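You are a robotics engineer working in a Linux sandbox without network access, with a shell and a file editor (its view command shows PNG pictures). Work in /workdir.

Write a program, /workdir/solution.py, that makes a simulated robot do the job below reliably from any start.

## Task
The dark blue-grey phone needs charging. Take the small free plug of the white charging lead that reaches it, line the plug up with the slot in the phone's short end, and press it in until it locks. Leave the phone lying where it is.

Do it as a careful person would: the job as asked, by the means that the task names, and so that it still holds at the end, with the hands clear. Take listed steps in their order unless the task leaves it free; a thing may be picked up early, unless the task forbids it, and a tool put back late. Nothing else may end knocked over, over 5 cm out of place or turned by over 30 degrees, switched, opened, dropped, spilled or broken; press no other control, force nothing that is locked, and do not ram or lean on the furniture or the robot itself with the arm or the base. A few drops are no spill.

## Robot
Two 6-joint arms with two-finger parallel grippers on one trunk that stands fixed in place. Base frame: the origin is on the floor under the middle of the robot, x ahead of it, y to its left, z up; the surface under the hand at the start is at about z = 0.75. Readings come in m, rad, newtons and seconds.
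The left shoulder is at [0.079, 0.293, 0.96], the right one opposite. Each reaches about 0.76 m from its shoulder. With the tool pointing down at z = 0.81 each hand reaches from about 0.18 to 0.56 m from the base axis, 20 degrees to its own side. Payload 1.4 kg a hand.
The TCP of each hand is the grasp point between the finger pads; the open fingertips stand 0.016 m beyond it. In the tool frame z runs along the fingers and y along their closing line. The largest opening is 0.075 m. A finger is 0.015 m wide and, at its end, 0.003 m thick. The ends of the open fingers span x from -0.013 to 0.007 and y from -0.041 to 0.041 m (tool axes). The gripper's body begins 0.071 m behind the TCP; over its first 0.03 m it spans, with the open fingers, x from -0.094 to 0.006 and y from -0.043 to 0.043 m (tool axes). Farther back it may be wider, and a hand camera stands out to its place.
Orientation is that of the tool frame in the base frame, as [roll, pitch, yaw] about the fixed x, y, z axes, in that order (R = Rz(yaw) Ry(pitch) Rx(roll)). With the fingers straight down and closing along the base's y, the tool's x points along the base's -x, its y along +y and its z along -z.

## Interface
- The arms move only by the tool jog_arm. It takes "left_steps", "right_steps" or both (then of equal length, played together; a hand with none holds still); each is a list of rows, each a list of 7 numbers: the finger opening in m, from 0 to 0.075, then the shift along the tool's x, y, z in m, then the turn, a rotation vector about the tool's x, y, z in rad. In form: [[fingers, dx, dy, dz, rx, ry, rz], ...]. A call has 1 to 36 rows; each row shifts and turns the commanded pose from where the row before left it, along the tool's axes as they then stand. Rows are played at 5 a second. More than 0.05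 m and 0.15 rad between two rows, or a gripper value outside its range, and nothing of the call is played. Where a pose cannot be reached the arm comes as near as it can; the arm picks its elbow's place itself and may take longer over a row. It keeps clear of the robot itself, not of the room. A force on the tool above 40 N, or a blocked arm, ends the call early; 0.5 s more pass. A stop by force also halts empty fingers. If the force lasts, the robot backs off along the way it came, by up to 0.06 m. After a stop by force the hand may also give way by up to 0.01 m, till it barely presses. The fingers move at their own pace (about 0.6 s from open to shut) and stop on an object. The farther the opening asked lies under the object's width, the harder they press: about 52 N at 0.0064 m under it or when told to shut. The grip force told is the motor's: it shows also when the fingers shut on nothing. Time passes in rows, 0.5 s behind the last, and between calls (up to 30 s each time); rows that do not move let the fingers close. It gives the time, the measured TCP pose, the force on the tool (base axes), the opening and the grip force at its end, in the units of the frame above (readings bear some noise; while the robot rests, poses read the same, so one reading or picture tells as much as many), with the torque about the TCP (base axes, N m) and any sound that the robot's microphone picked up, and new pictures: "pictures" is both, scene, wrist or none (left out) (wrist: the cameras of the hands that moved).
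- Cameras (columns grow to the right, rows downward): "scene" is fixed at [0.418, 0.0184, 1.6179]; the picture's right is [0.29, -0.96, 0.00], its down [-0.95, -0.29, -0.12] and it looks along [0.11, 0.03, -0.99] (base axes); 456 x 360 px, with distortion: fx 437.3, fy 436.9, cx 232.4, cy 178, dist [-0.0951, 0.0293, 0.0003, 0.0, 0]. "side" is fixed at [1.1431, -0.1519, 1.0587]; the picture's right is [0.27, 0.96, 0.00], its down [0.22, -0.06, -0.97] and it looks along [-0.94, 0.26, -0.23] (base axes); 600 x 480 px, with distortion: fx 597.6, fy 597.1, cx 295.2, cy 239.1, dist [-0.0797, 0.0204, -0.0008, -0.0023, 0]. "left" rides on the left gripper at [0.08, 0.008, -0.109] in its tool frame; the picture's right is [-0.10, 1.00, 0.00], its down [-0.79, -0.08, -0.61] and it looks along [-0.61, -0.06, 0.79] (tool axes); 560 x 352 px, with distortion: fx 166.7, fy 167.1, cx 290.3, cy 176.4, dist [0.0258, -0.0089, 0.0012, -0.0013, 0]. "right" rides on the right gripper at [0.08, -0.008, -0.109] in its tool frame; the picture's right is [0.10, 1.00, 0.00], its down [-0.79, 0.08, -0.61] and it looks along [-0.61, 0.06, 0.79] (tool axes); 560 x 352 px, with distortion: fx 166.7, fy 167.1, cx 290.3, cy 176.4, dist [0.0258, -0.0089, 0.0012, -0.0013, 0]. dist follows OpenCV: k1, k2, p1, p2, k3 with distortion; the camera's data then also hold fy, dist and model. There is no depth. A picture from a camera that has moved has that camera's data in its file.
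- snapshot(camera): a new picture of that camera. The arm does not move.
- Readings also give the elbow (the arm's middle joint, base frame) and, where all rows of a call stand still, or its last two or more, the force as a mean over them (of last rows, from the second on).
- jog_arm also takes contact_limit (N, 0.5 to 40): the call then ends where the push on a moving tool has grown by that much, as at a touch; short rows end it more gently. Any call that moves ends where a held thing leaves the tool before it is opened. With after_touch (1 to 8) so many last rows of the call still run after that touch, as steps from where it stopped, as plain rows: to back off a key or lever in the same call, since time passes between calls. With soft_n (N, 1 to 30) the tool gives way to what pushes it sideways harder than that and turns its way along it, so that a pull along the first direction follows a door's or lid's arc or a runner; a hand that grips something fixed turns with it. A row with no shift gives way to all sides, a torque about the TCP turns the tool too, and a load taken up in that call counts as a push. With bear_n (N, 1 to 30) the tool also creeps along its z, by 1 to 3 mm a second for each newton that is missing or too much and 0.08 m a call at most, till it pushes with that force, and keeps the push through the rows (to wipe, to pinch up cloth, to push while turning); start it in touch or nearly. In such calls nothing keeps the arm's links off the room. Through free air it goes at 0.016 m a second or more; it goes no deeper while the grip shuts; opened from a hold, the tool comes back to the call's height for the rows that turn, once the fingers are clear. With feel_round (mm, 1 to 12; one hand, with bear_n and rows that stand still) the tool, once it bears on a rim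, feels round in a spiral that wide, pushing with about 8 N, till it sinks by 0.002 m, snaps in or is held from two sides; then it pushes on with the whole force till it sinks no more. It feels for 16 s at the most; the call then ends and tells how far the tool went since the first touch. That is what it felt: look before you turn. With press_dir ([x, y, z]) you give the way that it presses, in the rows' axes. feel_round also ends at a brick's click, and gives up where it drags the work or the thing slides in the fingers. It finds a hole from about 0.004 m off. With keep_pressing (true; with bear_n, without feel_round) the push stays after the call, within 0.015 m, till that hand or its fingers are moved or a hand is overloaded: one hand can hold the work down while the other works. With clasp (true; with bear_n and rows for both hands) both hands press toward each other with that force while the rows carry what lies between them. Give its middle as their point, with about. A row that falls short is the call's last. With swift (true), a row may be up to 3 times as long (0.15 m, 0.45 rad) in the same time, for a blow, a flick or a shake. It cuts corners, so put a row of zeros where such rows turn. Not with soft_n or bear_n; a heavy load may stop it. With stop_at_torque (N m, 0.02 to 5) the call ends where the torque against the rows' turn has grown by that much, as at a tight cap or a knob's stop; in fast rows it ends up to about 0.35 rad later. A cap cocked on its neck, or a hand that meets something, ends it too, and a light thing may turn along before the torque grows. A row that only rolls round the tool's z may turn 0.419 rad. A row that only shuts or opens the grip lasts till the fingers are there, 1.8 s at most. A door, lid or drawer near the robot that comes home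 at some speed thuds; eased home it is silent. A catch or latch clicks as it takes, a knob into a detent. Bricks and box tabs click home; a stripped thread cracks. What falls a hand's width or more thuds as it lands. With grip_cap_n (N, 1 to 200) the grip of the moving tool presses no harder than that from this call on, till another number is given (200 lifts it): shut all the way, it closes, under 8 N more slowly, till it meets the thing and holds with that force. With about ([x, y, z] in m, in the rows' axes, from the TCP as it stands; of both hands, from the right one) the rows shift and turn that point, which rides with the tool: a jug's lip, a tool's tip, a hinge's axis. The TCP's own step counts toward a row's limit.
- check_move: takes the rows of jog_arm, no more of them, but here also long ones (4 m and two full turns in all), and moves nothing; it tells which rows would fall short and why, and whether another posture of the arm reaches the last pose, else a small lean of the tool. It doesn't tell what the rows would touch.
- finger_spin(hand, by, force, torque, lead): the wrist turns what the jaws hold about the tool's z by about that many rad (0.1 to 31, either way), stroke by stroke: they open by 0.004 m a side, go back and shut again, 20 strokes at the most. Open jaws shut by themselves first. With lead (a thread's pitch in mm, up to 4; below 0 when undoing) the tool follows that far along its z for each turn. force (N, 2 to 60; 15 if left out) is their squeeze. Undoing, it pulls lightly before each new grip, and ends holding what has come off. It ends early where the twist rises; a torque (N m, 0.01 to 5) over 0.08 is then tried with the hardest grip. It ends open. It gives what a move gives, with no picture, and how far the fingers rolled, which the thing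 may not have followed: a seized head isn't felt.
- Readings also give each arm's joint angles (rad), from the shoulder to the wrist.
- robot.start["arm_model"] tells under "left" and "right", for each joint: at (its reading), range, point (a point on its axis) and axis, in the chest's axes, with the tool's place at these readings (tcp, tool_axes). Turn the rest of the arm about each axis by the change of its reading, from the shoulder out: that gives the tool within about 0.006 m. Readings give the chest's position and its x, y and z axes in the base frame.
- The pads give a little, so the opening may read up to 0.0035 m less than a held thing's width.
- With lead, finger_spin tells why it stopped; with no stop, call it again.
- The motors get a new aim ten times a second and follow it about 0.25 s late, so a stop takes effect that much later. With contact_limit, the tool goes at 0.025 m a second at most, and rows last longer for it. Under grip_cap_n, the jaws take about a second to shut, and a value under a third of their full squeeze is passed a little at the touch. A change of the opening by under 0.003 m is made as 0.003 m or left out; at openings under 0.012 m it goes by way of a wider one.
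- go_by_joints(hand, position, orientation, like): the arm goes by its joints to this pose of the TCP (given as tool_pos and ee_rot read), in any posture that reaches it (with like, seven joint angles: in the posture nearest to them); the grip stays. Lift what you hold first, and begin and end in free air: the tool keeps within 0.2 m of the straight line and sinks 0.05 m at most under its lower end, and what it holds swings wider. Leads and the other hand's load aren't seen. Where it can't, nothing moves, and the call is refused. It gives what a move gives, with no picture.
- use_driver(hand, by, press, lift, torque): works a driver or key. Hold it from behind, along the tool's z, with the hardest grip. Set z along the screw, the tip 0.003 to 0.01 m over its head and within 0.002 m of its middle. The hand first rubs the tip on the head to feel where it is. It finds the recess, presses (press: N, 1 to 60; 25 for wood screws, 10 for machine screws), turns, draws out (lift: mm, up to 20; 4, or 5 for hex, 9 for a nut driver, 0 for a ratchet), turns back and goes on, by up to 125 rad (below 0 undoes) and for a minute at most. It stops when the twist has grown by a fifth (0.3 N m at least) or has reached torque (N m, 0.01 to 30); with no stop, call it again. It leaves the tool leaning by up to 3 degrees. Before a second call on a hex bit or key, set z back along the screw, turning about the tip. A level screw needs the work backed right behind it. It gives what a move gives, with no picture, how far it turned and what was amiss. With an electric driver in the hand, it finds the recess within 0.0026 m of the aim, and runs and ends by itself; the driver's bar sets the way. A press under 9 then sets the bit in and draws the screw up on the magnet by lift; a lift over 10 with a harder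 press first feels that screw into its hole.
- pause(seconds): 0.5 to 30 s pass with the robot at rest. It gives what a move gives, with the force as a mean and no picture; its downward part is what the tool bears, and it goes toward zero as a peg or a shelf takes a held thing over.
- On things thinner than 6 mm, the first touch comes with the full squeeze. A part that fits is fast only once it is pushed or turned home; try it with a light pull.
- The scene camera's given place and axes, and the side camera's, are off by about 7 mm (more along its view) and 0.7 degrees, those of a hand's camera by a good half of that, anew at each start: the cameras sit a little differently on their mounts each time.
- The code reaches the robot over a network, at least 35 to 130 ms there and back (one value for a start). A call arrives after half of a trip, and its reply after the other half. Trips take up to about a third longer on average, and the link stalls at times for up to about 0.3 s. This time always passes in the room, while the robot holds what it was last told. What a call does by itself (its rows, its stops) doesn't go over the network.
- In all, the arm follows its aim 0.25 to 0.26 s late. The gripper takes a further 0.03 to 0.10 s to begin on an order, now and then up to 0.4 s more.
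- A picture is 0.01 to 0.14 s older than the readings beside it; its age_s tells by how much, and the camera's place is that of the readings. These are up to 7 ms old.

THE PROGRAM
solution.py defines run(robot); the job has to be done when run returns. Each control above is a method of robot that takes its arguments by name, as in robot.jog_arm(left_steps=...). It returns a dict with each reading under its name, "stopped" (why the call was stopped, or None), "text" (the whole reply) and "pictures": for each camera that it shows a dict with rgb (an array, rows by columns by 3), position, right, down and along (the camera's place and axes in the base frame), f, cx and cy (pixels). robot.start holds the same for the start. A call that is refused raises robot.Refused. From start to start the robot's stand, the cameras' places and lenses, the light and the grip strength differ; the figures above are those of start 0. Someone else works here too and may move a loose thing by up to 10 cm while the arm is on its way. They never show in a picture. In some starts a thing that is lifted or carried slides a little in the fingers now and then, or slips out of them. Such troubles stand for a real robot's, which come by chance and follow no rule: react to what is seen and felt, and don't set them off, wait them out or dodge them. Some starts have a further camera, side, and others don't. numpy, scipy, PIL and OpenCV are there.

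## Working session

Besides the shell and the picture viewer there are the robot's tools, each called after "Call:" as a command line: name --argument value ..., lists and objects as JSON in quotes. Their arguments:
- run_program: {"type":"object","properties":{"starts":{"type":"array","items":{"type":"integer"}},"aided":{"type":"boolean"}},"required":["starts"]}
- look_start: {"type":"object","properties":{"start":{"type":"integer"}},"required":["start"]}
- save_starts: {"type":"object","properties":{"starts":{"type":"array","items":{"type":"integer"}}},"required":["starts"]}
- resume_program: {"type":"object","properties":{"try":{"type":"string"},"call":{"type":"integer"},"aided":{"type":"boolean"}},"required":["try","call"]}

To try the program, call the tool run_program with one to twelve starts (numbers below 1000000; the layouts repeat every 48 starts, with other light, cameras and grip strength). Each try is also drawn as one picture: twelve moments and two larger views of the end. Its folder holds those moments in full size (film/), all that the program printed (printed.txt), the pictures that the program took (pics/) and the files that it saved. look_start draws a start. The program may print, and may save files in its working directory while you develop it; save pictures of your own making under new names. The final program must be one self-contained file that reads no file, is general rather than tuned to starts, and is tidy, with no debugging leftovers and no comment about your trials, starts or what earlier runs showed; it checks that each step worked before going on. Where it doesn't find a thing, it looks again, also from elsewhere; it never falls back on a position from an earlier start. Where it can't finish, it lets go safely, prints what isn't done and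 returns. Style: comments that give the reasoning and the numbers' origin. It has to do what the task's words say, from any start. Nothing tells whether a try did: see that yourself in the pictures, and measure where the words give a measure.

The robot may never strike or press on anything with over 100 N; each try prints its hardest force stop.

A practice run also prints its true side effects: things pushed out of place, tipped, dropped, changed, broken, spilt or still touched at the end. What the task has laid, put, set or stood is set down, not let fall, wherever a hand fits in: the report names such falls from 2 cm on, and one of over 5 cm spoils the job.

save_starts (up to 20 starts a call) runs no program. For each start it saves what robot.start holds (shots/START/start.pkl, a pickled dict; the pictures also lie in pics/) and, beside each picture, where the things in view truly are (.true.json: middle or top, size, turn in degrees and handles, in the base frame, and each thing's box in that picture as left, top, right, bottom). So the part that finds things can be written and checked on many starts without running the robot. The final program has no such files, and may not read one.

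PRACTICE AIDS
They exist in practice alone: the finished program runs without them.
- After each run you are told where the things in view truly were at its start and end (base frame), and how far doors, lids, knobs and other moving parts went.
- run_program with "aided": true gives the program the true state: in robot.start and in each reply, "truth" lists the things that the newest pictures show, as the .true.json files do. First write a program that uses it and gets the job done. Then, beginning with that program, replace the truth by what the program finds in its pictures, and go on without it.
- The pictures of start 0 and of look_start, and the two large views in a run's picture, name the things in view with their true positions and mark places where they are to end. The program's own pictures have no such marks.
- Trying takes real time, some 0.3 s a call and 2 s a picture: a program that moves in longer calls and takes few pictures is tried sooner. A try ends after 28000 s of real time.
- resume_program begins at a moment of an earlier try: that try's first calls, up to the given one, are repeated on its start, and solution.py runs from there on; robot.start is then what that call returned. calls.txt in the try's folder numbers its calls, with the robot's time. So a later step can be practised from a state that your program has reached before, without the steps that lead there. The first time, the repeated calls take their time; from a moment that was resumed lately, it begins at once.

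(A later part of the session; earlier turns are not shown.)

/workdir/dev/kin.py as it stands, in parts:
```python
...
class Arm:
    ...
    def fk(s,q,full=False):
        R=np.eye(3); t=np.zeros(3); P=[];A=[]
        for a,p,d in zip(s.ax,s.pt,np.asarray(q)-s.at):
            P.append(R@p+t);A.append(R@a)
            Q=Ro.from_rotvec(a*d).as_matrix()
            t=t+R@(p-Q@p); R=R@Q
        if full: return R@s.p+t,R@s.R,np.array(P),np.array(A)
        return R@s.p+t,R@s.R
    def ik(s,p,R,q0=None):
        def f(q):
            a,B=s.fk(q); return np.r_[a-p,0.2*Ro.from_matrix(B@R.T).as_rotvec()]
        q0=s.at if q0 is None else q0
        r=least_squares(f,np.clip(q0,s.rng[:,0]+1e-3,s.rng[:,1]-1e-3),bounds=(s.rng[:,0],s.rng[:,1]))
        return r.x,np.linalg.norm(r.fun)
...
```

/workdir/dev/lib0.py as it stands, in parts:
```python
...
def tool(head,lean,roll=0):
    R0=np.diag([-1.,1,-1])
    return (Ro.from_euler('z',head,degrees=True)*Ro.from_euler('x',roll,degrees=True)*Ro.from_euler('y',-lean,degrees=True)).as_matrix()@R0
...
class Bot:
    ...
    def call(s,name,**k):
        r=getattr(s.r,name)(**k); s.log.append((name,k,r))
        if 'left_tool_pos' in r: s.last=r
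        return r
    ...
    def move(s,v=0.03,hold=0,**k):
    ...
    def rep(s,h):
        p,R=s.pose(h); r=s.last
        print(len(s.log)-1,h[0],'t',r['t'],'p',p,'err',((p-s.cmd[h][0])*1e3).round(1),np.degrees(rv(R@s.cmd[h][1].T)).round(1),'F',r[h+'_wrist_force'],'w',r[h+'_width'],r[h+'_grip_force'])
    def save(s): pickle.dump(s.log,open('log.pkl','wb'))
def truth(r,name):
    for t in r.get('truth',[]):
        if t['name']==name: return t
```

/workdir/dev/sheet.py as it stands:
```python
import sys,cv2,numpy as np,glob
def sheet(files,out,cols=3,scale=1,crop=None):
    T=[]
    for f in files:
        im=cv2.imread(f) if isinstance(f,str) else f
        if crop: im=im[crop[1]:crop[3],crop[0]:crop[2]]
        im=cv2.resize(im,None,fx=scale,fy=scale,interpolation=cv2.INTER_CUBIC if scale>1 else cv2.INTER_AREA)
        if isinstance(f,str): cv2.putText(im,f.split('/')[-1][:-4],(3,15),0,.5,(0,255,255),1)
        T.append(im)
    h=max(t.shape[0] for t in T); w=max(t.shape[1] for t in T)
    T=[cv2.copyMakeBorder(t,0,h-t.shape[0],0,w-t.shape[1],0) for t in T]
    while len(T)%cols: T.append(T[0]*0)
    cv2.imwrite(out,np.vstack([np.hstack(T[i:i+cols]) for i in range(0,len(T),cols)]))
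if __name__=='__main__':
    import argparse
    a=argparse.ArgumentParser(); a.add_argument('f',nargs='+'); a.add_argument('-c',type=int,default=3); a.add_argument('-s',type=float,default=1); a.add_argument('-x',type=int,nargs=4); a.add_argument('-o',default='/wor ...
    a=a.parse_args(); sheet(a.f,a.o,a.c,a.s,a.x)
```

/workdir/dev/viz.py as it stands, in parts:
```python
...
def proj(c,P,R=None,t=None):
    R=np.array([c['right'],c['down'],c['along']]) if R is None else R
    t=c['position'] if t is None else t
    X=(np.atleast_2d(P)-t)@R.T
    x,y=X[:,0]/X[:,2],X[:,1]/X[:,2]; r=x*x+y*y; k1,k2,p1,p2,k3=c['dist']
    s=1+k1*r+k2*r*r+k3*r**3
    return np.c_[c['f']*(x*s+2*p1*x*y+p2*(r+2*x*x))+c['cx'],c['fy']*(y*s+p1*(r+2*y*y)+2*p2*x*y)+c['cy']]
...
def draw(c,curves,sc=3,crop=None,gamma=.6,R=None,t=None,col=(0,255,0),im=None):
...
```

View /workdir/view/a.png

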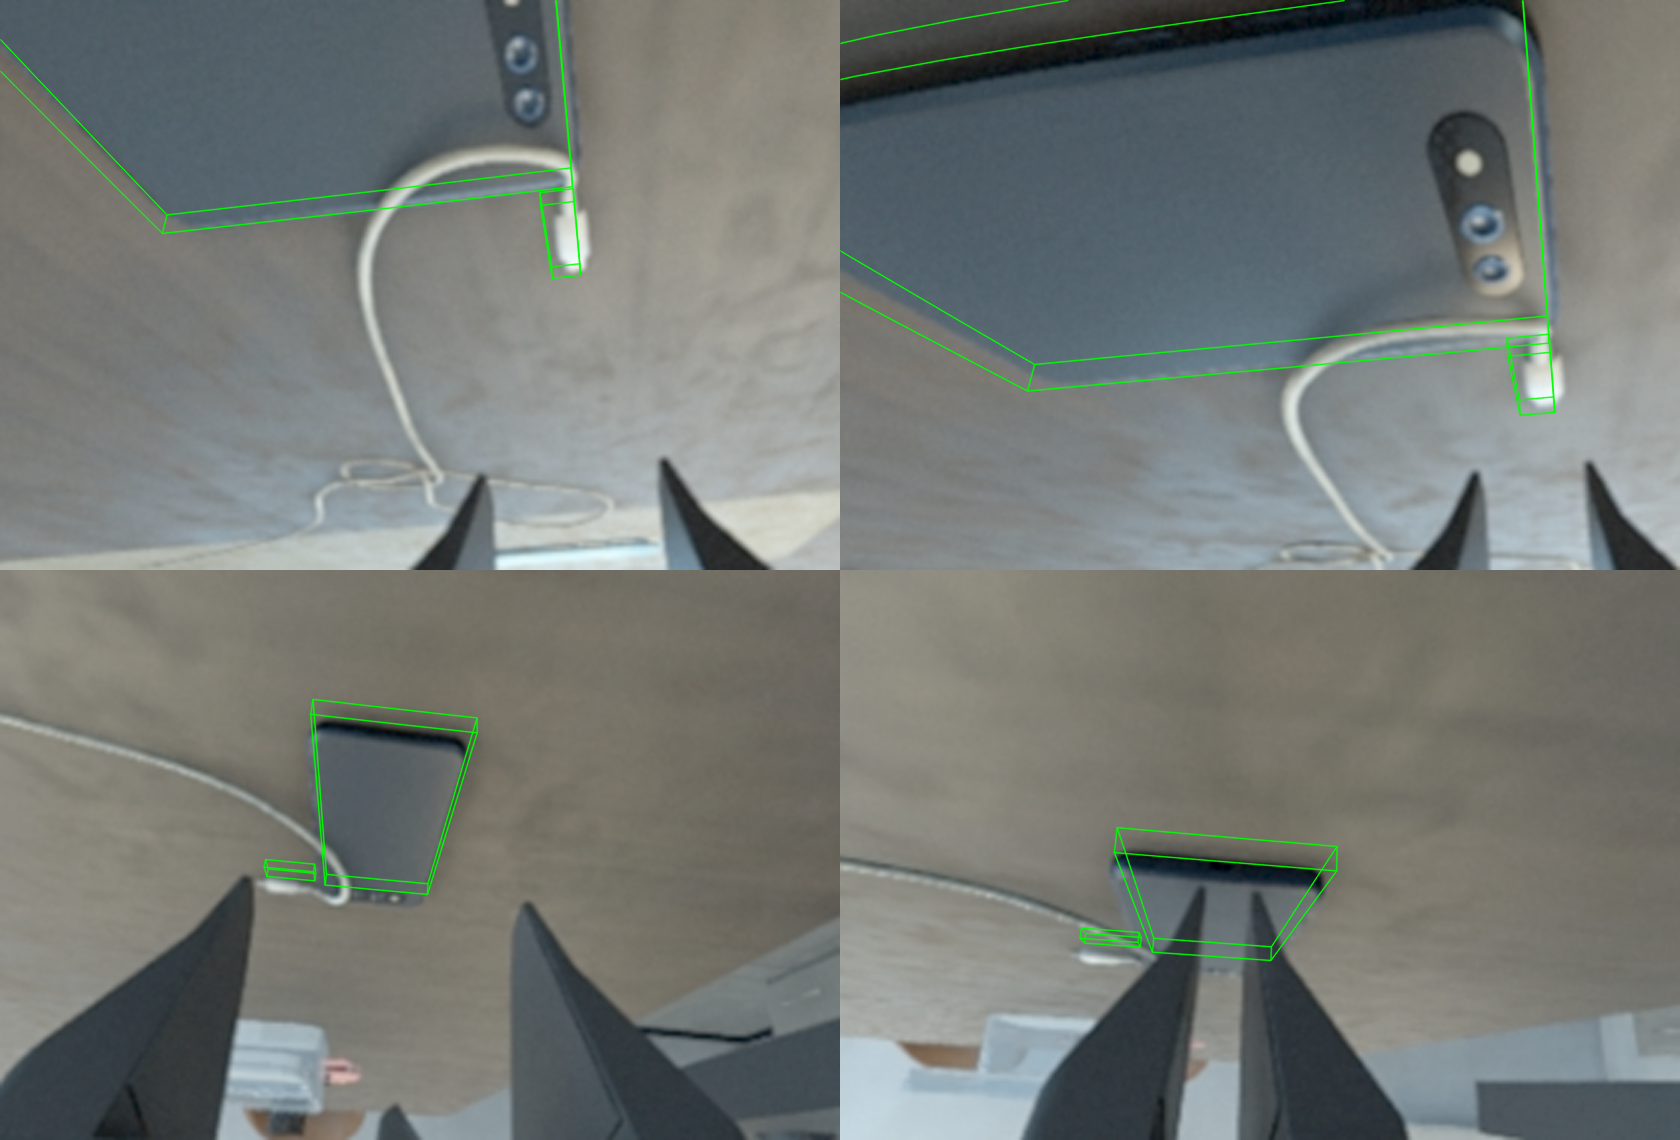

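```bash
cd /workdir; cat > dev/stiff.py <<'E'
import sys,pickle; sys.path.insert(0,'dev')
from kin import *
np.set_printoptions(precision=2,suppress=True,linewidth=200)
log=pickle.load(open(sys.argv[1]+'/log.pkl','rb'))
s=log[0][2]
for h in ('left','right'):
    A=Arm(s,h); p=np.array(s[h+'_tool_pos']);R=Ro.from_euler('xyz',s[h+'_ee_rot']).as_matrix()
    D=[];T=[]
    for i,(n,k,r) in enumerate(log[1:],1):
        if h+'_steps' not in k: continue
        for row in k[h+'_steps']:
            p=p+R@row[1:4]; R=R@Ro.from_rotvec(row[4:]).as_matrix()
        q=np.array(r[h+'_joint angles'])[A.k]
        qc,e=A.ik(p,R,q)
        pm,Rm,P,Ax=A.fk(q,True)
        J=np.r_[np.cross(Ax,pm-P).T,Ax.T]
        tau=J.T@np.r_[r[h+'_wrist_force'],r[h+'_moment']]
        print(i,h[0],(q-qc)*1e3,tau)
        D.append(q-qc);T.append(tau)
    D=np.array(D);T=np.array(T)
    print([np.polyfit(D[:,j],T[:,j],1) for j in range(6)])
E
python3 dev/stiff.py runs/004_start9
```

```text
1 l [  1.93 -10.18   1.82  14.38  -8.06   1.68] [-0.23  0.71  1.58  1.3   0.03 -0.14]
2 l [  3.52 -21.52   3.15   6.26  -1.48   2.18] [-0.41 -0.67 -0.25  0.09  0.14 -0.02]
3 l [  3.52 -15.1   -5.14   7.14  -0.48   2.18] [ 0.36 -0.91 -0.59 -0.16 -0.12  0.06]
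4 l [  3.52 -15.1   -4.14   7.14  -0.48   2.18] [ 0.07 -0.67 -0.47 -0.12 -0.02  0.  ]
5 l [  0.95  12.15 -13.1   -2.02   5.69   5.83] [ 0.19 -0.36 -1.93 -1.46 -0.07  0.15]
[array([-26.6 ,   0.07]), array([11.36, -0.27]), array([158.16,   0.22]), array([165.95,  -1.16]), array([-8.63, -0.02]), array([51.42, -0.13])]
6 r [  4.71 -23.29  32.31 -18.88   4.01   6.31] [ 1.18  1.46  3.51  3.17 -0.32  0.61]
7 r [ -1.19 -19.18   3.2   -3.02   7.91  -6.25] [-0.41 -0.43  0.27  0.52  0.12  0.05]
8 r [ -1.87 -17.65  -0.46   6.98   9.95  -5.78] [-0.82 -1.42 -1.36 -0.68  0.22 -0.14]
9 r [ 4.41  4.21  9.58 -7.39  9.76  5.9 ] [-0.65 -0.17 -1.07 -0.93  0.29 -0.13]
10 r [ 3.02 -0.09 17.89 -9.85  9.91  4.65] [ 0.63  0.92  1.48  0.99 -0.08  0.17]
11 r [ 3.62 -4.43 12.27 -7.34 10.06  3.38] [ 0.5   0.88  1.08  0.64 -0.04  0.16]
12 r [  4.81 -13.21  22.24 -11.44  10.34   4.86] [ 1.1   0.37  1.28  1.04 -0.34  0.22]
13 r [  5.   -22.13  21.51 -11.68  10.63   6.32] [ 0.89  0.85  1.67  1.25 -0.19  0.27]
14 r [  3.81 -13.21   4.24  -4.44  10.34   4.86] [-0.34 -1.1  -0.99 -0.44  0.02  0.01]
15 r [ 2.62 -4.43 -1.73  1.66 10.06  3.38] [-0.54 -0.52 -0.69 -0.41  0.17 -0.04]
16 r [1.41 4.21 0.58 1.61 9.76 1.9 ] [-0.46 -0.64 -1.16 -0.81  0.19 -0.11]
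17 r [ 1.41  7.41  2.87 -3.89  9.76  1.9 ] [ 0.02 -0.29 -0.61 -0.45  0.01 -0.03]
18 r [ 2.41 10.57  5.25 -7.42  9.76  1.9 ] [-1.31 -0.55 -1.66 -1.36  0.46 -0.27]
19 r [ 2.41 11.69  7.71 -7.99  9.76  1.9 ] [ 0.32  0.32  0.05 -0.12  0.02 -0.05]
20 r [2.41 8.57 5.25 1.58 9.76 1.9 ] [-0.35  0.36 -0.22 -0.38  0.25 -0.12]
21 r [1.41 7.41 2.88 3.11 9.76 1.9 ] [ 0.2   0.3   0.31  0.19 -0.01  0.07]
22 r [2.41 4.21 0.58 1.61 9.76 1.9 ] [ 0.09 -0.18 -0.23 -0.13  0.02  0.  ]
23 r [ 0.54  2.42  3.79  1.1   8.82 -2.85] [ 0.18 -0.05 -0.2  -0.15 -0.01 -0.02]
24 r [-1.32 -1.41  7.09  1.53  7.87 -5.58] [-0.29  0.3  -0.18 -0.3   0.2  -0.09]
25 r [-3.17 -3.29 12.48  0.91  6.9  -6.3 ] [-0.32  0.18  0.15  0.06  0.15 -0.01]
[array([137.37,  -0.29]), array([-5.78,  0.01]), array([120.71,  -0.95]), array([-102.97,   -0.29]), array([24.06, -0.17]), array([18.85,  0.  ])]
```

```bash
cd /workdir; cat > dev/e2.py <<'E'
def tcp(tip,R): return np.array(tip)-R@[.005,0,.016]
def tp(r):
    for n in ('phone lead plug','phone'):
        t=truth(r,n)
        if t: print('     ',n,t['centre'],t.get('yaw'),t.get('tilt'),t.get('foot_top_z'))
def run(robot):
    b=Bot(robot)
    ph=np.array(truth(robot.start,'phone')['centre']); pl=np.array(truth(robot.start,'phone lead plug')['centre'])
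    try:
        R=tool(90,40); g=np.array([ph[0],ph[1]-.14,.75])
        b.move(right=(tcp(g+[0,0,.05],R),R,0.))
        for d in ([0,0,.01],[0,0,0],[0,0,-.01],[0,0,-.02],[0,0,-.03],[0,0,-.05],[0,.01,-.05],[0,.02,-.05],[0,-.01,-.05],[0,0,-.05],[0.01,0,-.05],[-.01,0,-.05],[0,0,-.03],[0,0,-.01],[0,0,.02]):
            b.move(right=(tcp(g+d,R),R,0.),v=.01,hold=8)
        b.move(right=(tcp([.4,-.2,.88],R),R,0.03))
        R=tool(0,35); g=pl+[0,.003,-.003]
        b.move(left=(tcp(g+[0,0,.1],R),R,.03))
        b.move(left=(tcp(g+[0,0,.02],R),R,.03),pictures='wrist')
        b.move(left=(tcp(g+[0,0,-.012],R),R,.03),v=.005,pictures='wrist')
        b.move(left=(tcp(g+[0,0,-.012],R),R,0),hold=2,pictures='wrist')
        tp(b.call('snapshot',camera='side'))
        b.move(left=(tcp(g+[0,0,.04],R),R,0),v=.01,pictures='wrist')
        tp(b.call('snapshot',camera='side'))
        R=tool(15,35); g=np.array([ph[0]-.08,ph[1]-.05,.75])
        b.move(left=(tcp(g+[0,0,.04],R),R,0),v=.02,pictures='both')
        tp(b.call('snapshot',camera='side'))
        b.move(left=(tcp(g+[0,0,-.01],R),R,0),v=.005,pictures='wrist')
        tp(b.last)
        b.move(left=(tcp(g+[0,0,-.01],R),R,.03),hold=2,pictures='wrist')
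        tp(b.last)
        b.move(left=(tcp(g+[0,0,.06],R),R,.03),v=.02,pictures='wrist')
        tp(b.last)
        b.move(left=(tcp([.45,.22,.88],R),R,.03),pictures='scene')
        tp(b.call('snapshot',camera='side'))
    finally: b.save()
E
cat dev/lib0.py dev/e2.py > solution.py
```

```text
(no output)
```

Call:
run_program --starts '[9]' --aided true

```text
start 9: the program ran to its end; ended at 68 s after 31 calls; force stops 0; side effects: none; picture: runs/005_start9/film.png
truly, at the start (base frame, m): phone lead plug middle [0.59, 0.08, 0.753], turned -90.0 degrees; phone middle [0.53, 0.013, 0.754], turned -180.0 degrees; ink pad middle [0.534, -0.447, 0.757], turned -94.0 degrees
truly, at the end (base frame, m): phone lead plug middle [0.451, -0.038, 0.754], turned -60.0 degrees; phone middle [0.53, 0.013, 0.754], turned -180.0 degrees; storage box lid middle [0.687, 0.366, 0.827], turned to 182.3 degrees (shut 0.0, open 182.0); ink pad middle [0.534, -0.447, 0.757], turned -94.0 degrees; ink pad lid middle [0.61, -0.453, 0.753], turned to 179.5 degrees (shut 0.0, open 180.0); storage box middle [0.678, 0.511, 0.798], turned -87.0 degrees; phone lead middle [0.792, -0.172, 0.755]; rubber stamp middle [0.75, -0.43, 0.789], turned -82.0 degrees
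truly, parts that move: ink pad lid turns from 0 (shut) to 180 (open) degrees: 179.5 at the start, 179.5 to 179.5 on the way, 179.5 at the end; storage box lid turns from 0 (shut) to 182 (open) degrees: 182.3 at the start, 182.3 to 182.3 on the way, 182.3 at the end
2  -0.1319  0.7674] err [12.   1.6 51.9] [ 4.7 -0.2 -1.4] F [-0.1, -7.2, 16.9] w 0.0 37.7
14 r t 39.1 p [ 0.5323 -0.1317  0.7687] err [ 2.3  1.8 33.2] [ 3.1  0.4 -1.2] F [-7.4, -2.7, 10.6] w 0.0 38.2
15 r t 41.9 p [ 0.5326 -0.1312  0.7703] err [ 2.6  2.3 14.8] [ 2.3  0.3 -1. ] F [-0.7, -1.0, 4.5] w 0.0 37.8
16 r t 44.9 p [ 0.5242 -0.1338  0.7755] err [ -5.8  -0.3 -10. ] [ 0.4  1.6 -0.1] F [0.9, 0.5, -2.5] w 0.0 38.1
17 r t 46.9 p [ 0.4019 -0.208   0.8925] err [ 1.9 -1.5 -3. ] [-0.5  0.4 -0.3] F [3.7, 0.5, -0.9] w 0.0299 0.1
18 l t 49.7 p [0.5826 0.0809 0.8697] err [-2.3 -2.1  3.7] [-0.6  0.5 -0.3] F [-10.7, 4.8, -0.1] w 0.0299 0.1
19 l t 51.0 p [0.587  0.0795 0.796 ] err [ 2.1 -3.5 10. ] [-0.9 -0.3 -0.3] F [1.2, -0.9, 2.4] w 0.0299 0.0
20 l t 53.0 p [0.587  0.0789 0.7657] err [ 2.1 -4.1 11.7] [-0.9 -0.3 -0.3] F [-0.1, -0.3, 3.1] w 0.0299 0.2
21 l t 54.4 p [0.5879 0.0809 0.7656] err [ 3.  -2.1 11.6] [-0.3 -0.8 -0.2] F [0.9, -0.3, 2.3] w 0.0107 50.7
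      phone lead plug [0.59, 0.079, 0.753] -90.0 91 [0.75, 0.757]
      phone [0.53, 0.013, 0.754] -180.0 90 [0.75, 0.759]
23 l t 56.4 p [0.581  0.0846 0.7948] err [ -3.9   1.6 -11.2] [ 0.5  0.8 -0.1] F [-1.0, 0.0, -1.8] w 0.0107 51.2
      phone lead plug [0.583, 0.083, 0.781] -90.0 89 [0.778, 0.785]
      phone [0.53, 0.013, 0.754] -180.0 90 [0.75, 0.759]
25 l t 59.1 p [ 0.4436 -0.038   0.8041] err [-1.5  0.3 -1.9] [-0.2  0.2 -0.3] F [-2.1, 3.6, 0.7] w 0.0107 50.8
      phone lead plug [0.446, -0.037, 0.789] -75.0 90 [0.786, 0.792]
      phone [0.53, 0.013, 0.754] -180.0 90 [0.75, 0.759]
27 l t 62.1 p [ 0.4469 -0.0408  0.7676] err [ 1.8 -2.5 11.6] [-0.7 -0.3 -0.1] F [0.0, -1.3, 4.7] w 0.0107 51.2
      phone lead plug [0.449, -0.041, 0.753] -75.0 90 [0.75, 0.756]
      phone [0.53, 0.013, 0.754] -180.0 90 [0.75, 0.759]
28 l t 63.9 p [ 0.448  -0.042   0.7685] err [ 2.9 -3.7 12.5] [-1.  -0.6 -0.1] F [-0.5, 0.6, 0.5] w 0.0299 0.1
      phone lead plug [0.451, -0.038, 0.754] -60.0 94 [0.749, 0.758]
      phone [0.53, 0.013, 0.754] -180.0 90 [0.75, 0.759]
29 l t 65.3 p [ 0.4424 -0.0348  0.8169] err [-2.7  3.5 -9.1] [ 0.6  0.6 -0.1] F [-0.1, -0.4, -2.7] w 0.0299 0.0
      phone lead plug [0.451, -0.038, 0.754] -60.0 95 [0.749, 0.758]
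      phone [0.53, 0.013, 0.754] -180.0 90 [0.75, 0.759]
30 l t 67.8 p [0.4445 0.2196 0.8946] err [-0.6  0.9 -1.4] [0.2 0.3 0.2] F [2.9, -2.2, -0.5] w 0.0299 0.1
      phone lead plug [0.451, -0.038, 0.754] -60.0 95 [0.749, 0.758]
      phone [0.53, 0.013, 0.754] -180.0 90 [0.75, 0.759]
```

```bash
cd /workdir; head -14 runs/005_start9/printed.txt; python3 dev/stiff.py runs/005_start9 | grep ' r '; ls runs/005_start9/pics/*.png | xargs -n1 basename | tr '\n' ' '; python3 - <<'E'
import sys; sys.path.insert(0,'dev')
from viz import *
log=pickle.load(open('runs/005_start9/log.pkl','rb'))
T=[]
for i in (20,21,23,28):
    T.append(draw(log[i][2]['pictures']['left'],[],4,(235,110,345,200)))
for i in (22,24,26,31):
    c=log[i][2]['pictures']['side']; t=[t for t in log[i][2]['truth'] if 'plug' in t['name']][0]['centre']; u=proj(c,t)[0].astype(int)
    T.append(draw(c,[],4,(u[0]-55,u[1]-55,u[0]+55,u[1]+35)))
T.append(log[25][2]['pictures']['scene']['rgb'][:,:440,::-1]);T.append(log[30][2]['pictures']['scene']['rgb'][:,:440,::-1]);T.append(log[31][2]['pictures']['side']['rgb'][120:,:440,::-1]);T.append(log[26][2]['pictures']['side']['rgb'][120:,:440,::-1])
sheet(T,'view/a.png',4)
E
```

```text
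1 r t 3.6 p [ 0.5298 -0.1328  0.82  ] err [-0.2  0.7  4.5] [-0.3 -0.3 -0.4] F [-10.6, -0.7, 0.9] w 0.0 37.4
2 r t 6.8 p [ 0.5333 -0.1322  0.7831] err [3.3 1.3 7.6] [-0.2 -0.5 -0.3] F [0.8, 0.8, 1.9] w 0.0 37.4
3 r t 9.4 p [ 0.5328 -0.1328  0.7725] err [2.8 0.7 7. ] [-0.2 -0.5 -0.3] F [0.4, 0.1, 2.5] w 0.0 37.5
4 r t 12.1 p [ 0.533  -0.1326  0.7704] err [ 3.   0.9 14.9] [ 0.2 -0.4 -0.4] F [-1.7, -1.4, 4.2] w 0.0 37.7
5 r t 14.7 p [ 0.5325 -0.1316  0.7697] err [ 2.5  1.9 24.2] [ 0.7 -0.2 -0.3] F [-5.4, -1.0, 7.7] w 0.0 38.5
6 r t 17.3 p [ 0.5324 -0.1315  0.7689] err [ 2.4  2.  33.4] [ 1.9  0.1 -0.4] F [-6.0, -2.4, 10.2] w 0.0 37.8
7 r t 20.1 p [ 0.5324 -0.1319  0.7673] err [ 2.4  1.6 51.8] [ 3.   0.9 -1. ] F [-8.0, -5.0, 18.0] w 0.0 37.5
8 r t 22.5 p [ 0.5325 -0.1306  0.7673] err [ 2.5 -7.1 51.8] [ 3.   1.7 -2.1] F [-10.1, -8.7, 17.4] w 0.0 37.3
9 r t 25.1 p [ 0.5322 -0.1289  0.7675] err [  2.2 -15.4  52. ] [ 1.9  2.5 -3.2] F [-9.8, -8.8, 18.9] w 0.0 38.1
10 r t 28.2 p [ 0.5329 -0.1331  0.7673] err [ 2.9 10.4 51.8] [ 4.4  1.1 -1. ] F [-5.3, -3.2, 16.8] w 0.0 37.6
11 r t 30.8 p [ 0.533  -0.132   0.7671] err [ 3.   1.5 51.6] [ 4.4  1.4 -1.4] F [-9.5, -5.5, 17.3] w 0.0 37.6
12 r t 33.4 p [ 0.5338 -0.132   0.7671] err [-6.2  1.5 51.6] [ 4.   3.4 -1.5] F [-10.1, -5.4, 18.4] w 0.0 38.3
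13 r t 36.2 p [ 0.532  -0.1319  0.7674] err [12.   1.6 51.9] [ 4.7 -0.2 -1.4] F [-0.1, -7.2, 16.9] w 0.0 37.7
14 r t 39.1 p [ 0.5323 -0.1317  0.7687] err [ 2.3  1.8 33.2] [ 3.1  0.4 -1.2] F [-7.4, -2.7, 10.6] w 0.0 38.2
1 r [  3.07 -16.13  11.55  -6.12   6.36  10.35] [ 1.39  1.03  2.97  2.37 -0.39  0.49]
2 r [  3.07 -13.57  -8.02   4.89   6.36  10.35] [ 0.16 -1.01 -0.74 -0.21 -0.18  0.06]
3 r [  3.07 -13.43  -3.86   4.59   6.36  10.35] [-0.05 -1.19 -0.71 -0.09 -0.1   0.04]
4 r [ -0.93 -27.23  -8.92  24.45  -1.64   8.35] [-0.4  -1.51 -0.3   0.44 -0.06  0.15]
5 r [ -0.93 -44.93 -12.24  44.47 -10.64  10.35] [ 0.5  -2.56 -0.07  1.09 -0.52  0.21]
6 r [ -7.93 -61.51 -13.81  66.62 -33.64   8.35] [-0.1  -3.56 -0.39  1.23 -0.6   0.29]
7 r [-13.93 -98.19 -18.74 110.23 -52.64  18.35] [-0.94 -6.81 -1.56  1.55 -0.91  0.32]
8 r [-31.31 -97.86 -17.96 123.38 -54.09  19.51] [-2.33 -6.03 -0.52  2.17 -0.47  0.42]
9 r [ -42.51 -101.43  -19.36  140.3   -38.83   25.05] [-2.41 -6.75 -0.93  2.16 -0.53  0.45]
10 r [ -4.39 -86.4  -29.74 100.9  -75.5   31.54] [-0.63 -6.63 -2.07  1.09 -1.06  0.39]
11 r [-22.93 -89.19 -25.74 113.23 -78.64  18.35] [-0.95 -6.19 -0.88  1.9  -0.99  0.41]
12 r [-18.95 -92.64 -14.72 137.47 -78.01  25.42] [-0.79 -6.65 -1.    2.12 -1.08  0.43]
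13 r [-27.08 -83.43 -40.41  92.47 -79.32  17.08] [-3.33 -7.56 -3.66 -0.04 -0.39  0.1 ]
14 r [-13.93 -62.51  -3.81  50.62 -52.64  20.35] [-0.05 -3.55 -0.08  1.45 -0.78  0.35]
15 r [ -8.93 -24.23  -5.92  13.45 -38.64  18.35] [-0.4  -1.92 -0.8   0.13 -0.29  0.12]
16 r [ -1.93  16.33  12.6   -5.63 -10.64   5.35] [ 0.1   0.97  0.28 -0.19  0.05 -0.06]
17 r [-0.66 12.44 -7.87 -0.21  8.82  4.06] [-0.25  0.04 -0.97 -0.86  0.08 -0.11]
000_left.png 000_right.png 000_scene.png 000_side.png 027_left.png 029_left.png 030_left.png 031_side.png 032_left.png 034_side.png 035_left.png 035_scene.png 036_side.png 037_left.png 038_left.png 039_left.png 041_scene.png 042_side.png 
```

View /workdir/view/a.png

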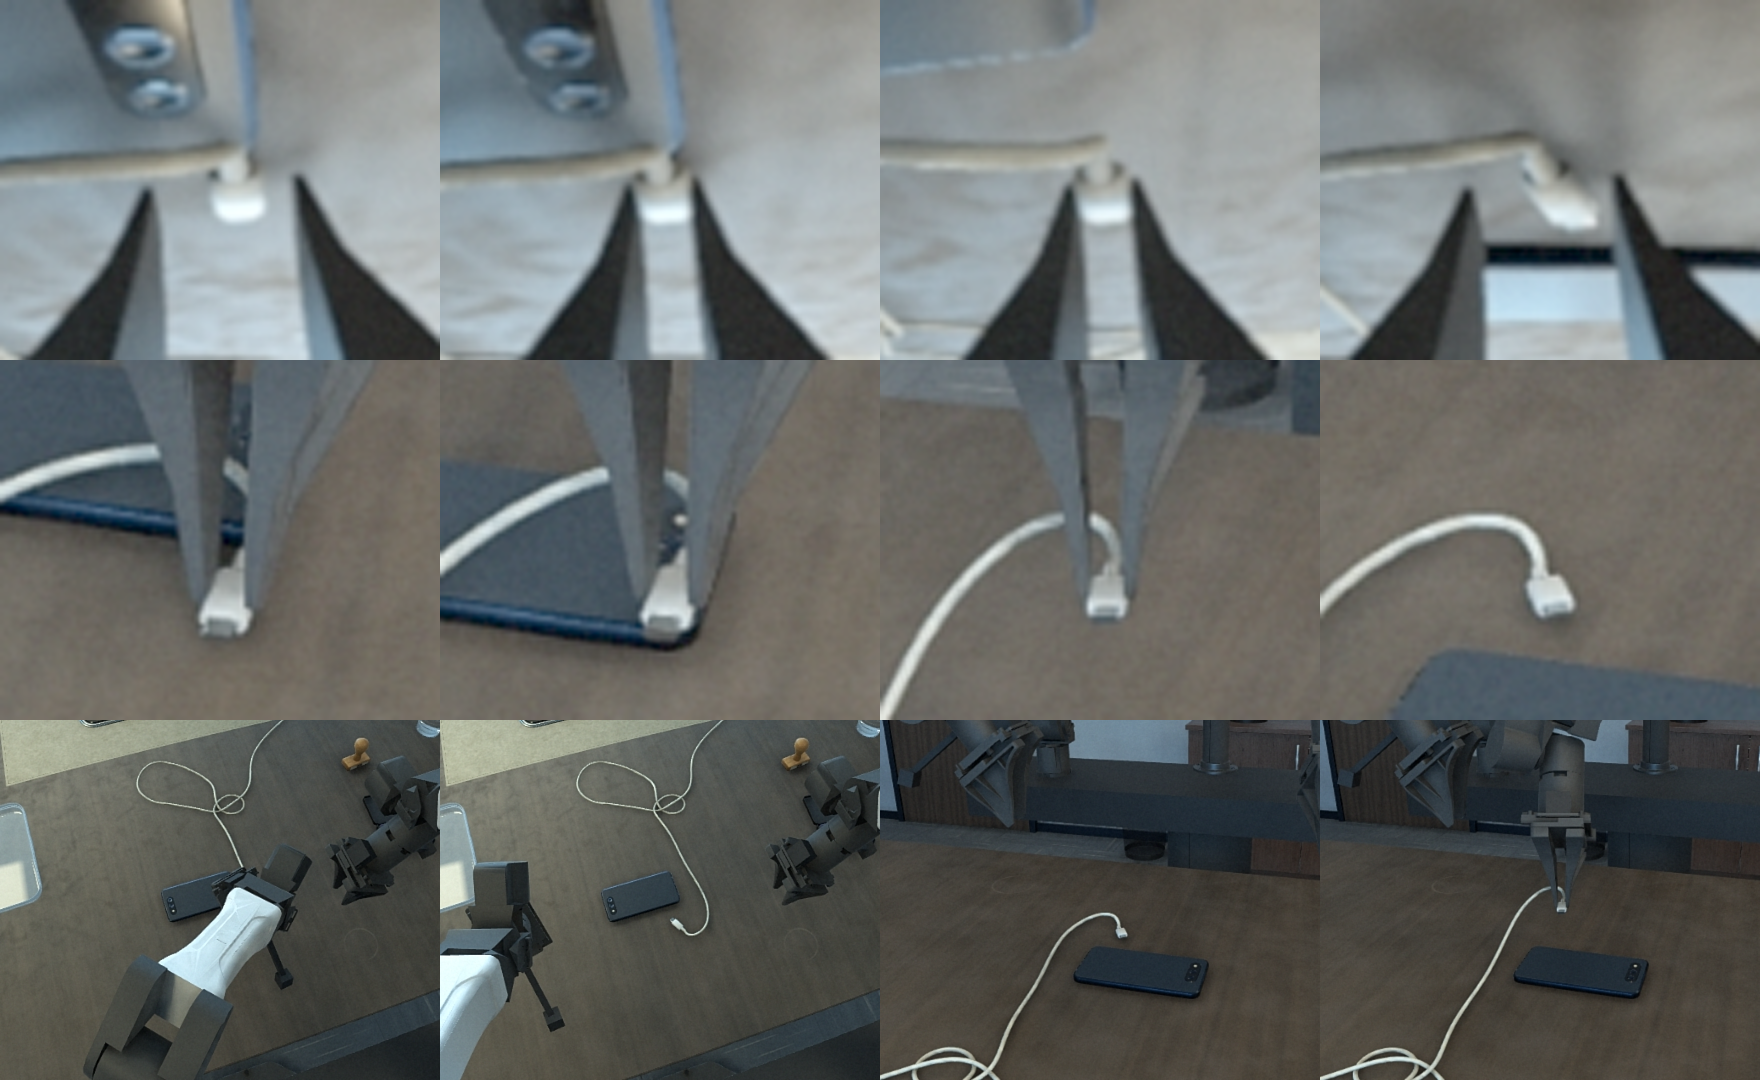

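```bash
cd /workdir; cat >> dev/lib0.py <<'E'
def tcp(tip,R): return np.array(tip)-R@[.005,0,.016]
def tp(r):
    for n in ('phone lead plug','phone'):
        t=truth(r,n)
        if t: print('     ',n,t['centre'],t.get('yaw'),t.get('tilt'),t.get('foot_top_z'),end='')
    print()
def extra(r):
    print('   TXT',[l for l in r['text'].split('\n') if not l.startswith(('left','right','chest','t:'))])
E
cat > dev/e3.py <<'E'
def run(robot):
    b=Bot.__new__(Bot); b.r=robot; b.log=[('start',None,robot.start)]; print(robot.start.keys()); b.cmd={}; b.w={}
    ph=np.array([.53,.013,.754]); pl=np.array([.451,-.038,.753])
    try:
        R=tool(90,40); b.cmd['right']=(tcp([.4,-.2,.88],R),R)
        R=tool(15,35); b.cmd['left']=(tcp([.45,.22,.88],R),R)
        R=tool(30,40); g=pl+[0,0,-.003]
        b.move(right=(tcp(g+[0,0,.1],R),R,.03))
        b.move(right=(tcp(g+[0,0,.02],R),R,.03),pictures='wrist')
        b.move(right=(tcp(g+[0,0,-.012],R),R,.03),v=.005,pictures='wrist')
        b.move(right=(tcp(g+[0,0,-.012],R),R,0),hold=2,pictures='wrist'); tp(b.last)
        b.move(right=(tcp(g+[0,0,.04],R),R,0),v=.01,pictures='wrist'); tp(b.last)
        R=tool(90,40); g=np.array([ph[0],ph[1]-.073-.035,.75])
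        b.move(right=(tcp(g+[0,0,.04],R),R,0),v=.02,pictures='both'); tp(b.last)
        b.move(right=(tcp(g+[0,0,0.005],R),R,0),v=.01,pictures='wrist'); tp(b.last)
        tp(b.call('snapshot',camera='side'))
        RL=tool(-45,30); h=np.array([ph[0],ph[1]+.02,.759])
        b.move(left=(tcp(h+[0,0,.05],RL),RL,.035))
        b.move(left=(tcp(h+[0,0,-.01],RL),RL,.035),v=.01,pictures='both'); tp(b.last)
        r=b.call('jog_arm',left_steps=[[.035,0,0,0,0,0,0]]*15,bear_n=20,keep_pressing=True,press_dir=list(RL.T@[0,0,-1.]),pictures='wrist'); b.rep('left'); extra(r); tp(r)
        tp(b.call('snapshot',camera='side'))
    finally: b.save()
E
cat dev/lib0.py dev/e3.py > solution.py; tail -3 runs/005_start9/calls.txt
```

```text
29 65.3 s jog_arm
30 67.8 s jog_arm
31 67.9 s snapshot
```

Call:
resume_program --try "005_start9" --call 30 --aided true

```text
start 9: the program ran to its end; ended at 89 s after 12 calls; force stops 0; side effects: phone is still touched; phone lead plug is still touched; picture: runs/006_start9/film.png
truly, at the start (base frame, m): phone lead plug middle [0.59, 0.08, 0.753], turned -90.0 degrees; phone middle [0.53, 0.013, 0.754], turned -180.0 degrees; ink pad middle [0.534, -0.447, 0.757], turned -94.0 degrees
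truly, at the end (base frame, m): phone lead plug middle [0.533, -0.1, 0.759], turned 1.0 degrees; phone middle [0.557, -0.007, 0.754], turned 179.0 degrees; phone lead middle [0.817, -0.171, 0.755]; ink pad middle [0.534, -0.447, 0.757], turned -94.0 degrees; ink pad lid middle [0.61, -0.453, 0.753], turned to 179.5 degrees (shut 0.0, open 180.0); storage box lid middle [0.687, 0.366, 0.827], turned to 182.3 degrees (shut 0.0, open 182.0); rubber stamp middle [0.75, -0.43, 0.789], turned -82.0 degrees
truly, parts that move: ink pad lid turns from 0 (shut) to 180 (open) degrees: 179.5 at the start, 179.5 to 179.5 on the way, 179.5 at the end; storage box lid turns from 0 (shut) to 182 (open) degrees: 182.3 at the start, 182.3 to 182.3 on the way, 182.3 at the end
t_keys(['stopped', 'text', 't', 'left_tool_pos', 'left_ee_rot', 'left_wrist_force', 'left_moment', 'left_width', 'left_grip_force', 'left_joint angles', 'left_elbow', 'right_tool_pos', 'right_ee_rot', 'right_wrist_force', 'right_moment', 'right_width', 'right_grip_force', 'right_joint angles', 'right_elbow', "left joints allow a turn about the tool's z of", 'chest position', 'chest axes', 'truth', 'pictures', 'arm_model'])
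1 r t 70.2 p [ 0.4441 -0.0426  0.8667] err [-1.3 -1.4  1.2] [ 0.1 -0.1  0.2] F [-7.4, -4.6, -0.6] w 0.0299 0.2
2 r t 71.4 p [ 0.449  -0.0387  0.7922] err [3.6 2.5 6.7] [ 0.4 -0.5  0.1] F [-1.7, -0.3, 3.3] w 0.0299 0.1
3 r t 73.5 p [ 0.448  -0.0393  0.7719] err [ 2.6  1.9 18.4] [ 0.4 -0.5  0.1] F [-4.2, -2.7, 12.8] w 0.0299 0.0
4 r t 74.9 p [ 0.448  -0.0341  0.7719] err [ 2.6  7.1 18.4] [ 1.5 -0.6  0.7] F [-4.8, -2.3, 9.9] w 0.0107 51.4
      phone lead plug [0.453, -0.038, 0.754] -59.0 94 [0.749, 0.758]      phone [0.53, 0.013, 0.754] -180.0 90 [0.75, 0.759]
5 r t 76.7 p [ 0.4427 -0.0408  0.7979] err [-2.7  0.4 -7.6] [-0.3  0.9  0.2] F [1.0, 0.6, -2.9] w 0.0107 50.7
      phone lead plug [0.447, -0.046, 0.778] -59.0 92 [0.774, 0.782]      phone [0.53, 0.013, 0.754] -180.0 90 [0.75, 0.759]
6 r t 79.2 p [ 0.5297 -0.1007  0.8093] err [-0.3  0.8  3.8] [-0.1 -0.  -0. ] F [-10.8, -0.9, 0.8] w 0.0107 50.9
      phone lead plug [0.531, -0.1, 0.791] 1.0 92 [0.788, 0.795]      phone [0.53, 0.013, 0.754] -180.0 90 [0.75, 0.759]
7 r t 80.6 p [ 0.5322 -0.1004  0.7773] err [2.2 1.1 6.8] [-0.  -0.6 -0.2] F [1.0, 0.2, 0.2] w 0.0107 50.5
      phone lead plug [0.533, -0.1, 0.759] 1.0 92 [0.756, 0.763]      phone [0.53, 0.013, 0.754] -180.0 90 [0.75, 0.759]
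      phone lead plug [0.533, -0.1, 0.759] 1.0 92 [0.756, 0.763]      phone [0.53, 0.013, 0.754] -180.0 90 [0.75, 0.759]
9 l t 83.1 p [0.5287 0.0384 0.8298] err [1.3 2.8 4.4] [ 0.  -0.6  0.8] F [-8.3, 5.0, 1.1] w 0.0348 0.1
10 l t 85.2 p [0.5309 0.036  0.7753] err [3.5 0.4 9.9] [-0.  -0.8  0.7] F [1.0, -0.1, 3.5] w 0.0348 0.1
      phone lead plug [0.533, -0.1, 0.759] 1.0 92 [0.755, 0.762]      phone [0.53, 0.013, 0.754] 180.0 90 [0.75, 0.759]
11 l t 88.8 p [0.5589 0.0167 0.772 ] err [ 31.5 -18.9   6.6] [-5.1 -7.  -0. ] F [-7.7, 4.6, 16.8] w 0.0348 0.2
   TXT []
      phone lead plug [0.533, -0.1, 0.759] 1.0 92 [0.755, 0.762]      phone [0.557, -0.007, 0.754] 179.0 90 [0.75, 0.759]
      phone lead plug [0.533, -0.1, 0.759] 1.0 92 [0.755, 0.762]      phone [0.557, -0.007, 0.754] 179.0 90 [0.75, 0.759]
```

```bash
cd /workdir; cat > dev/stiff2.py <<'E'
import sys,pickle; sys.path.insert(0,'dev')
from kin import *
np.set_printoptions(precision=2,suppress=True,linewidth=200)
log=pickle.load(open('runs/005_start9/log.pkl','rb'))
s=log[0][2];h='right'
A=Arm(s,h); p=np.array(s[h+'_tool_pos']);R=Ro.from_euler('xyz',s[h+'_ee_rot']).as_matrix()
D=[]
for i,(n,k,r) in enumerate(log[1:17],1):
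    for row in k[h+'_steps']:
        p=p+R@row[1:4]; R=R@Ro.from_rotvec(row[4:]).as_matrix()
    q=np.array(r[h+'_joint angles'])[A.k]
    qc,e=A.ik(p,R,q)
    pm,Rm,P,Ax=A.fk(q,True)
    J=np.r_[np.cross(Ax,pm-P).T,Ax.T]
    tip=pm+Rm@[.005,0,.016]
    D.append((q-qc,J,np.cross(Ax,tip-P).T,np.r_[r[h+'_wrist_force'],r[h+'_moment']]))
print(D[5][2].T)
for dq,J,Jt,w in D[1:]:
    K=np.array([80,80,80,10,10,10.])
    W=1/np.array([.4,1,1,.1,.1,.1])
    f=np.linalg.lstsq(Jt.T*W[:,None],K*dq*W,rcond=None)[0]
    print('tau',K*dq,'f',f,'res',K*dq-Jt.T@f,'read',w, 'JTw',J.T@w)
E
python3 dev/stiff2.py;  python3 - <<'E'
import sys; sys.path.insert(0,'dev')
from viz import *
log=pickle.load(open('runs/006_start9/log.pkl','rb'))
T=[]
for i in (2,3,4,6,7):
    T.append(draw(log[i][2]['pictures']['right'],[],5,(230,110,350,200)))
c=log[8][2]['pictures']['side']; u=proj(c,[.53,-.08,.77])[0].astype(int); T.append(draw(c,[],5,(u[0]-60,u[1]-45,u[0]+60,u[1]+45)))
T.append(log[10][2]['pictures']['left']['rgb'][:,:,::-1]);T.append(log[10][2]['pictures']['scene']['rgb'][:,:,::-1]);T.append(log[12][2]['pictures']['side']['rgb'][30:,:,::-1])
sheet(T,'view/a.png',3)
E
```

```text
[[-0.18  0.47  0.  ]
 [-0.2  -0.04 -0.48]
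 [-0.34 -0.07 -0.26]
 [-0.24 -0.05 -0.03]
 [ 0.05 -0.16 -0.08]
 [-0.05  0.    0.  ]]
tau [ 0.25 -1.09 -0.64  0.05  0.06  0.1 ] f [-0.26 -0.35  0.72] res [ 0.37 -0.8  -0.56 -0.01  0.07  0.09] read [ 0.8   0.8   1.9  -0.04  0.06 -0.08] JTw [ 0.16 -1.01 -0.74 -0.21 -0.18  0.06]
tau [ 0.25 -1.07 -0.31  0.05  0.06  0.1 ] f [-0.24 -0.3   0.55] res [ 0.34 -0.87 -0.27 -0.01  0.07  0.09] read [ 0.4   0.1   2.5  -0.08  0.06 -0.03] JTw [-0.05 -1.19 -0.71 -0.09 -0.1   0.04]
tau [-0.07 -2.18 -0.71  0.24 -0.02  0.08] f [-1.15 -1.34  3.25] res [ 0.36 -0.91 -0.36  0.    0.07  0.03] read [-1.7  -1.4   4.2  -0.12  0.1  -0.02] JTw [-0.4  -1.51 -0.3   0.44 -0.06  0.15]
tau [-0.07 -3.59 -0.98  0.44 -0.11  0.1 ] f [-2.11 -2.05  5.58] res [ 0.52 -1.44 -0.41  0.01  0.1   0.  ] read [-5.4  -1.    7.7  -0.14  0.03  0.06] JTw [ 0.5  -2.56 -0.07  1.09 -0.52  0.21]
tau [-0.63 -4.92 -1.1   0.67 -0.34  0.08] f [-3.25 -3.3   9.5 ] res [ 0.35 -1.18 -0.01  0.02  0.06 -0.08] read [-6.   -2.4  10.2  -0.09  0.06  0.02] JTw [-0.1  -3.56 -0.39  1.23 -0.6   0.29]
tau [-1.11 -7.86 -1.5   1.1  -0.53  0.18] f [-5.29 -5.52 14.91] res [ 0.57 -2.04  0.12  0.03  0.1  -0.08] read [-8.   -5.   18.   -0.13  0.03  0.08] JTw [-0.94 -6.81 -1.56  1.55 -0.91  0.32]
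tau [-2.5  -7.83 -1.44  1.23 -0.54  0.2 ] f [-5.76 -7.72 17.95] res [ 0.12 -0.75  0.64  0.02  0.02 -0.1 ] read [-10.1   -8.7   17.4   -0.06   0.01   0.06] JTw [-2.33 -6.03 -0.52  2.17 -0.47  0.42]
tau [-3.4  -8.11 -1.55  1.4  -0.39  0.25] f [-6.23 -9.56 19.75] res [-0.   -0.34  0.7   0.01 -0.01 -0.07] read [-9.8  -8.8  18.9  -0.06  0.07  0.06] JTw [-2.41 -6.75 -0.93  2.16 -0.53  0.45]
tau [-0.35 -6.91 -2.38  1.01 -0.75  0.32] f [-5.14 -3.77 13.78] res [ 0.54 -1.54 -0.89  0.01  0.1   0.05] read [-5.3  -3.2  16.8  -0.11  0.21  0.  ] JTw [-0.63 -6.63 -2.07  1.09 -1.06  0.39]
tau [-1.83 -7.14 -2.06  1.13 -0.79  0.18] f [-5.56 -6.15 17.06] res [ 0.1  -0.37 -0.03  0.02  0.01 -0.1 ] read [-9.5  -5.5  17.3  -0.03  0.03  0.06] JTw [-0.95 -6.19 -0.88  1.9  -0.99  0.41]
tau [-1.52 -7.41 -1.18  1.37 -0.78  0.25] f [-6.01 -5.83 16.56] res [ 0.19 -0.97  0.56  0.01  0.03 -0.08] read [-10.1   -5.4   18.4   -0.04  -0.01   0.07] JTw [-0.79 -6.65 -1.    2.12 -1.08  0.43]
tau [-2.17 -6.67 -3.23  0.92 -0.79  0.17] f [-5.26 -6.54 17.66] res [-0.    0.42 -0.94  0.03 -0.   -0.07] read [-0.1  -7.2  16.9  -0.01  0.2   0.05] JTw [-3.33 -7.56 -3.66 -0.04 -0.39  0.1 ]
tau [-1.11 -5.   -0.3   0.51 -0.53  0.2 ] f [-3.   -3.43 10.99] res [-0.02 -0.5   1.25 -0.02 -0.    0.06] read [-7.4  -2.7  10.6   0.04  0.01 -0.02] JTw [-0.05 -3.55 -0.08  1.45 -0.78  0.35]
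tau [-0.71 -1.94 -0.47  0.13 -0.39  0.18] f [-1.24 -1.39  6.11] res [-0.28  0.68  0.58 -0.04 -0.04  0.12] read [-0.7  -1.    4.5   0.06  0.07 -0.05] JTw [-0.4  -1.92 -0.8   0.13 -0.29  0.12]
tau [-0.15  1.31  1.01 -0.06 -0.11  0.05] f [ 0.08  0.63 -0.87] res [-0.43  0.94  0.86 -0.03 -0.07  0.06] read [ 0.9   0.5  -2.5   0.09  0.    0.02] JTw [ 0.1   0.97  0.28 -0.19  0.05 -0.06]
```

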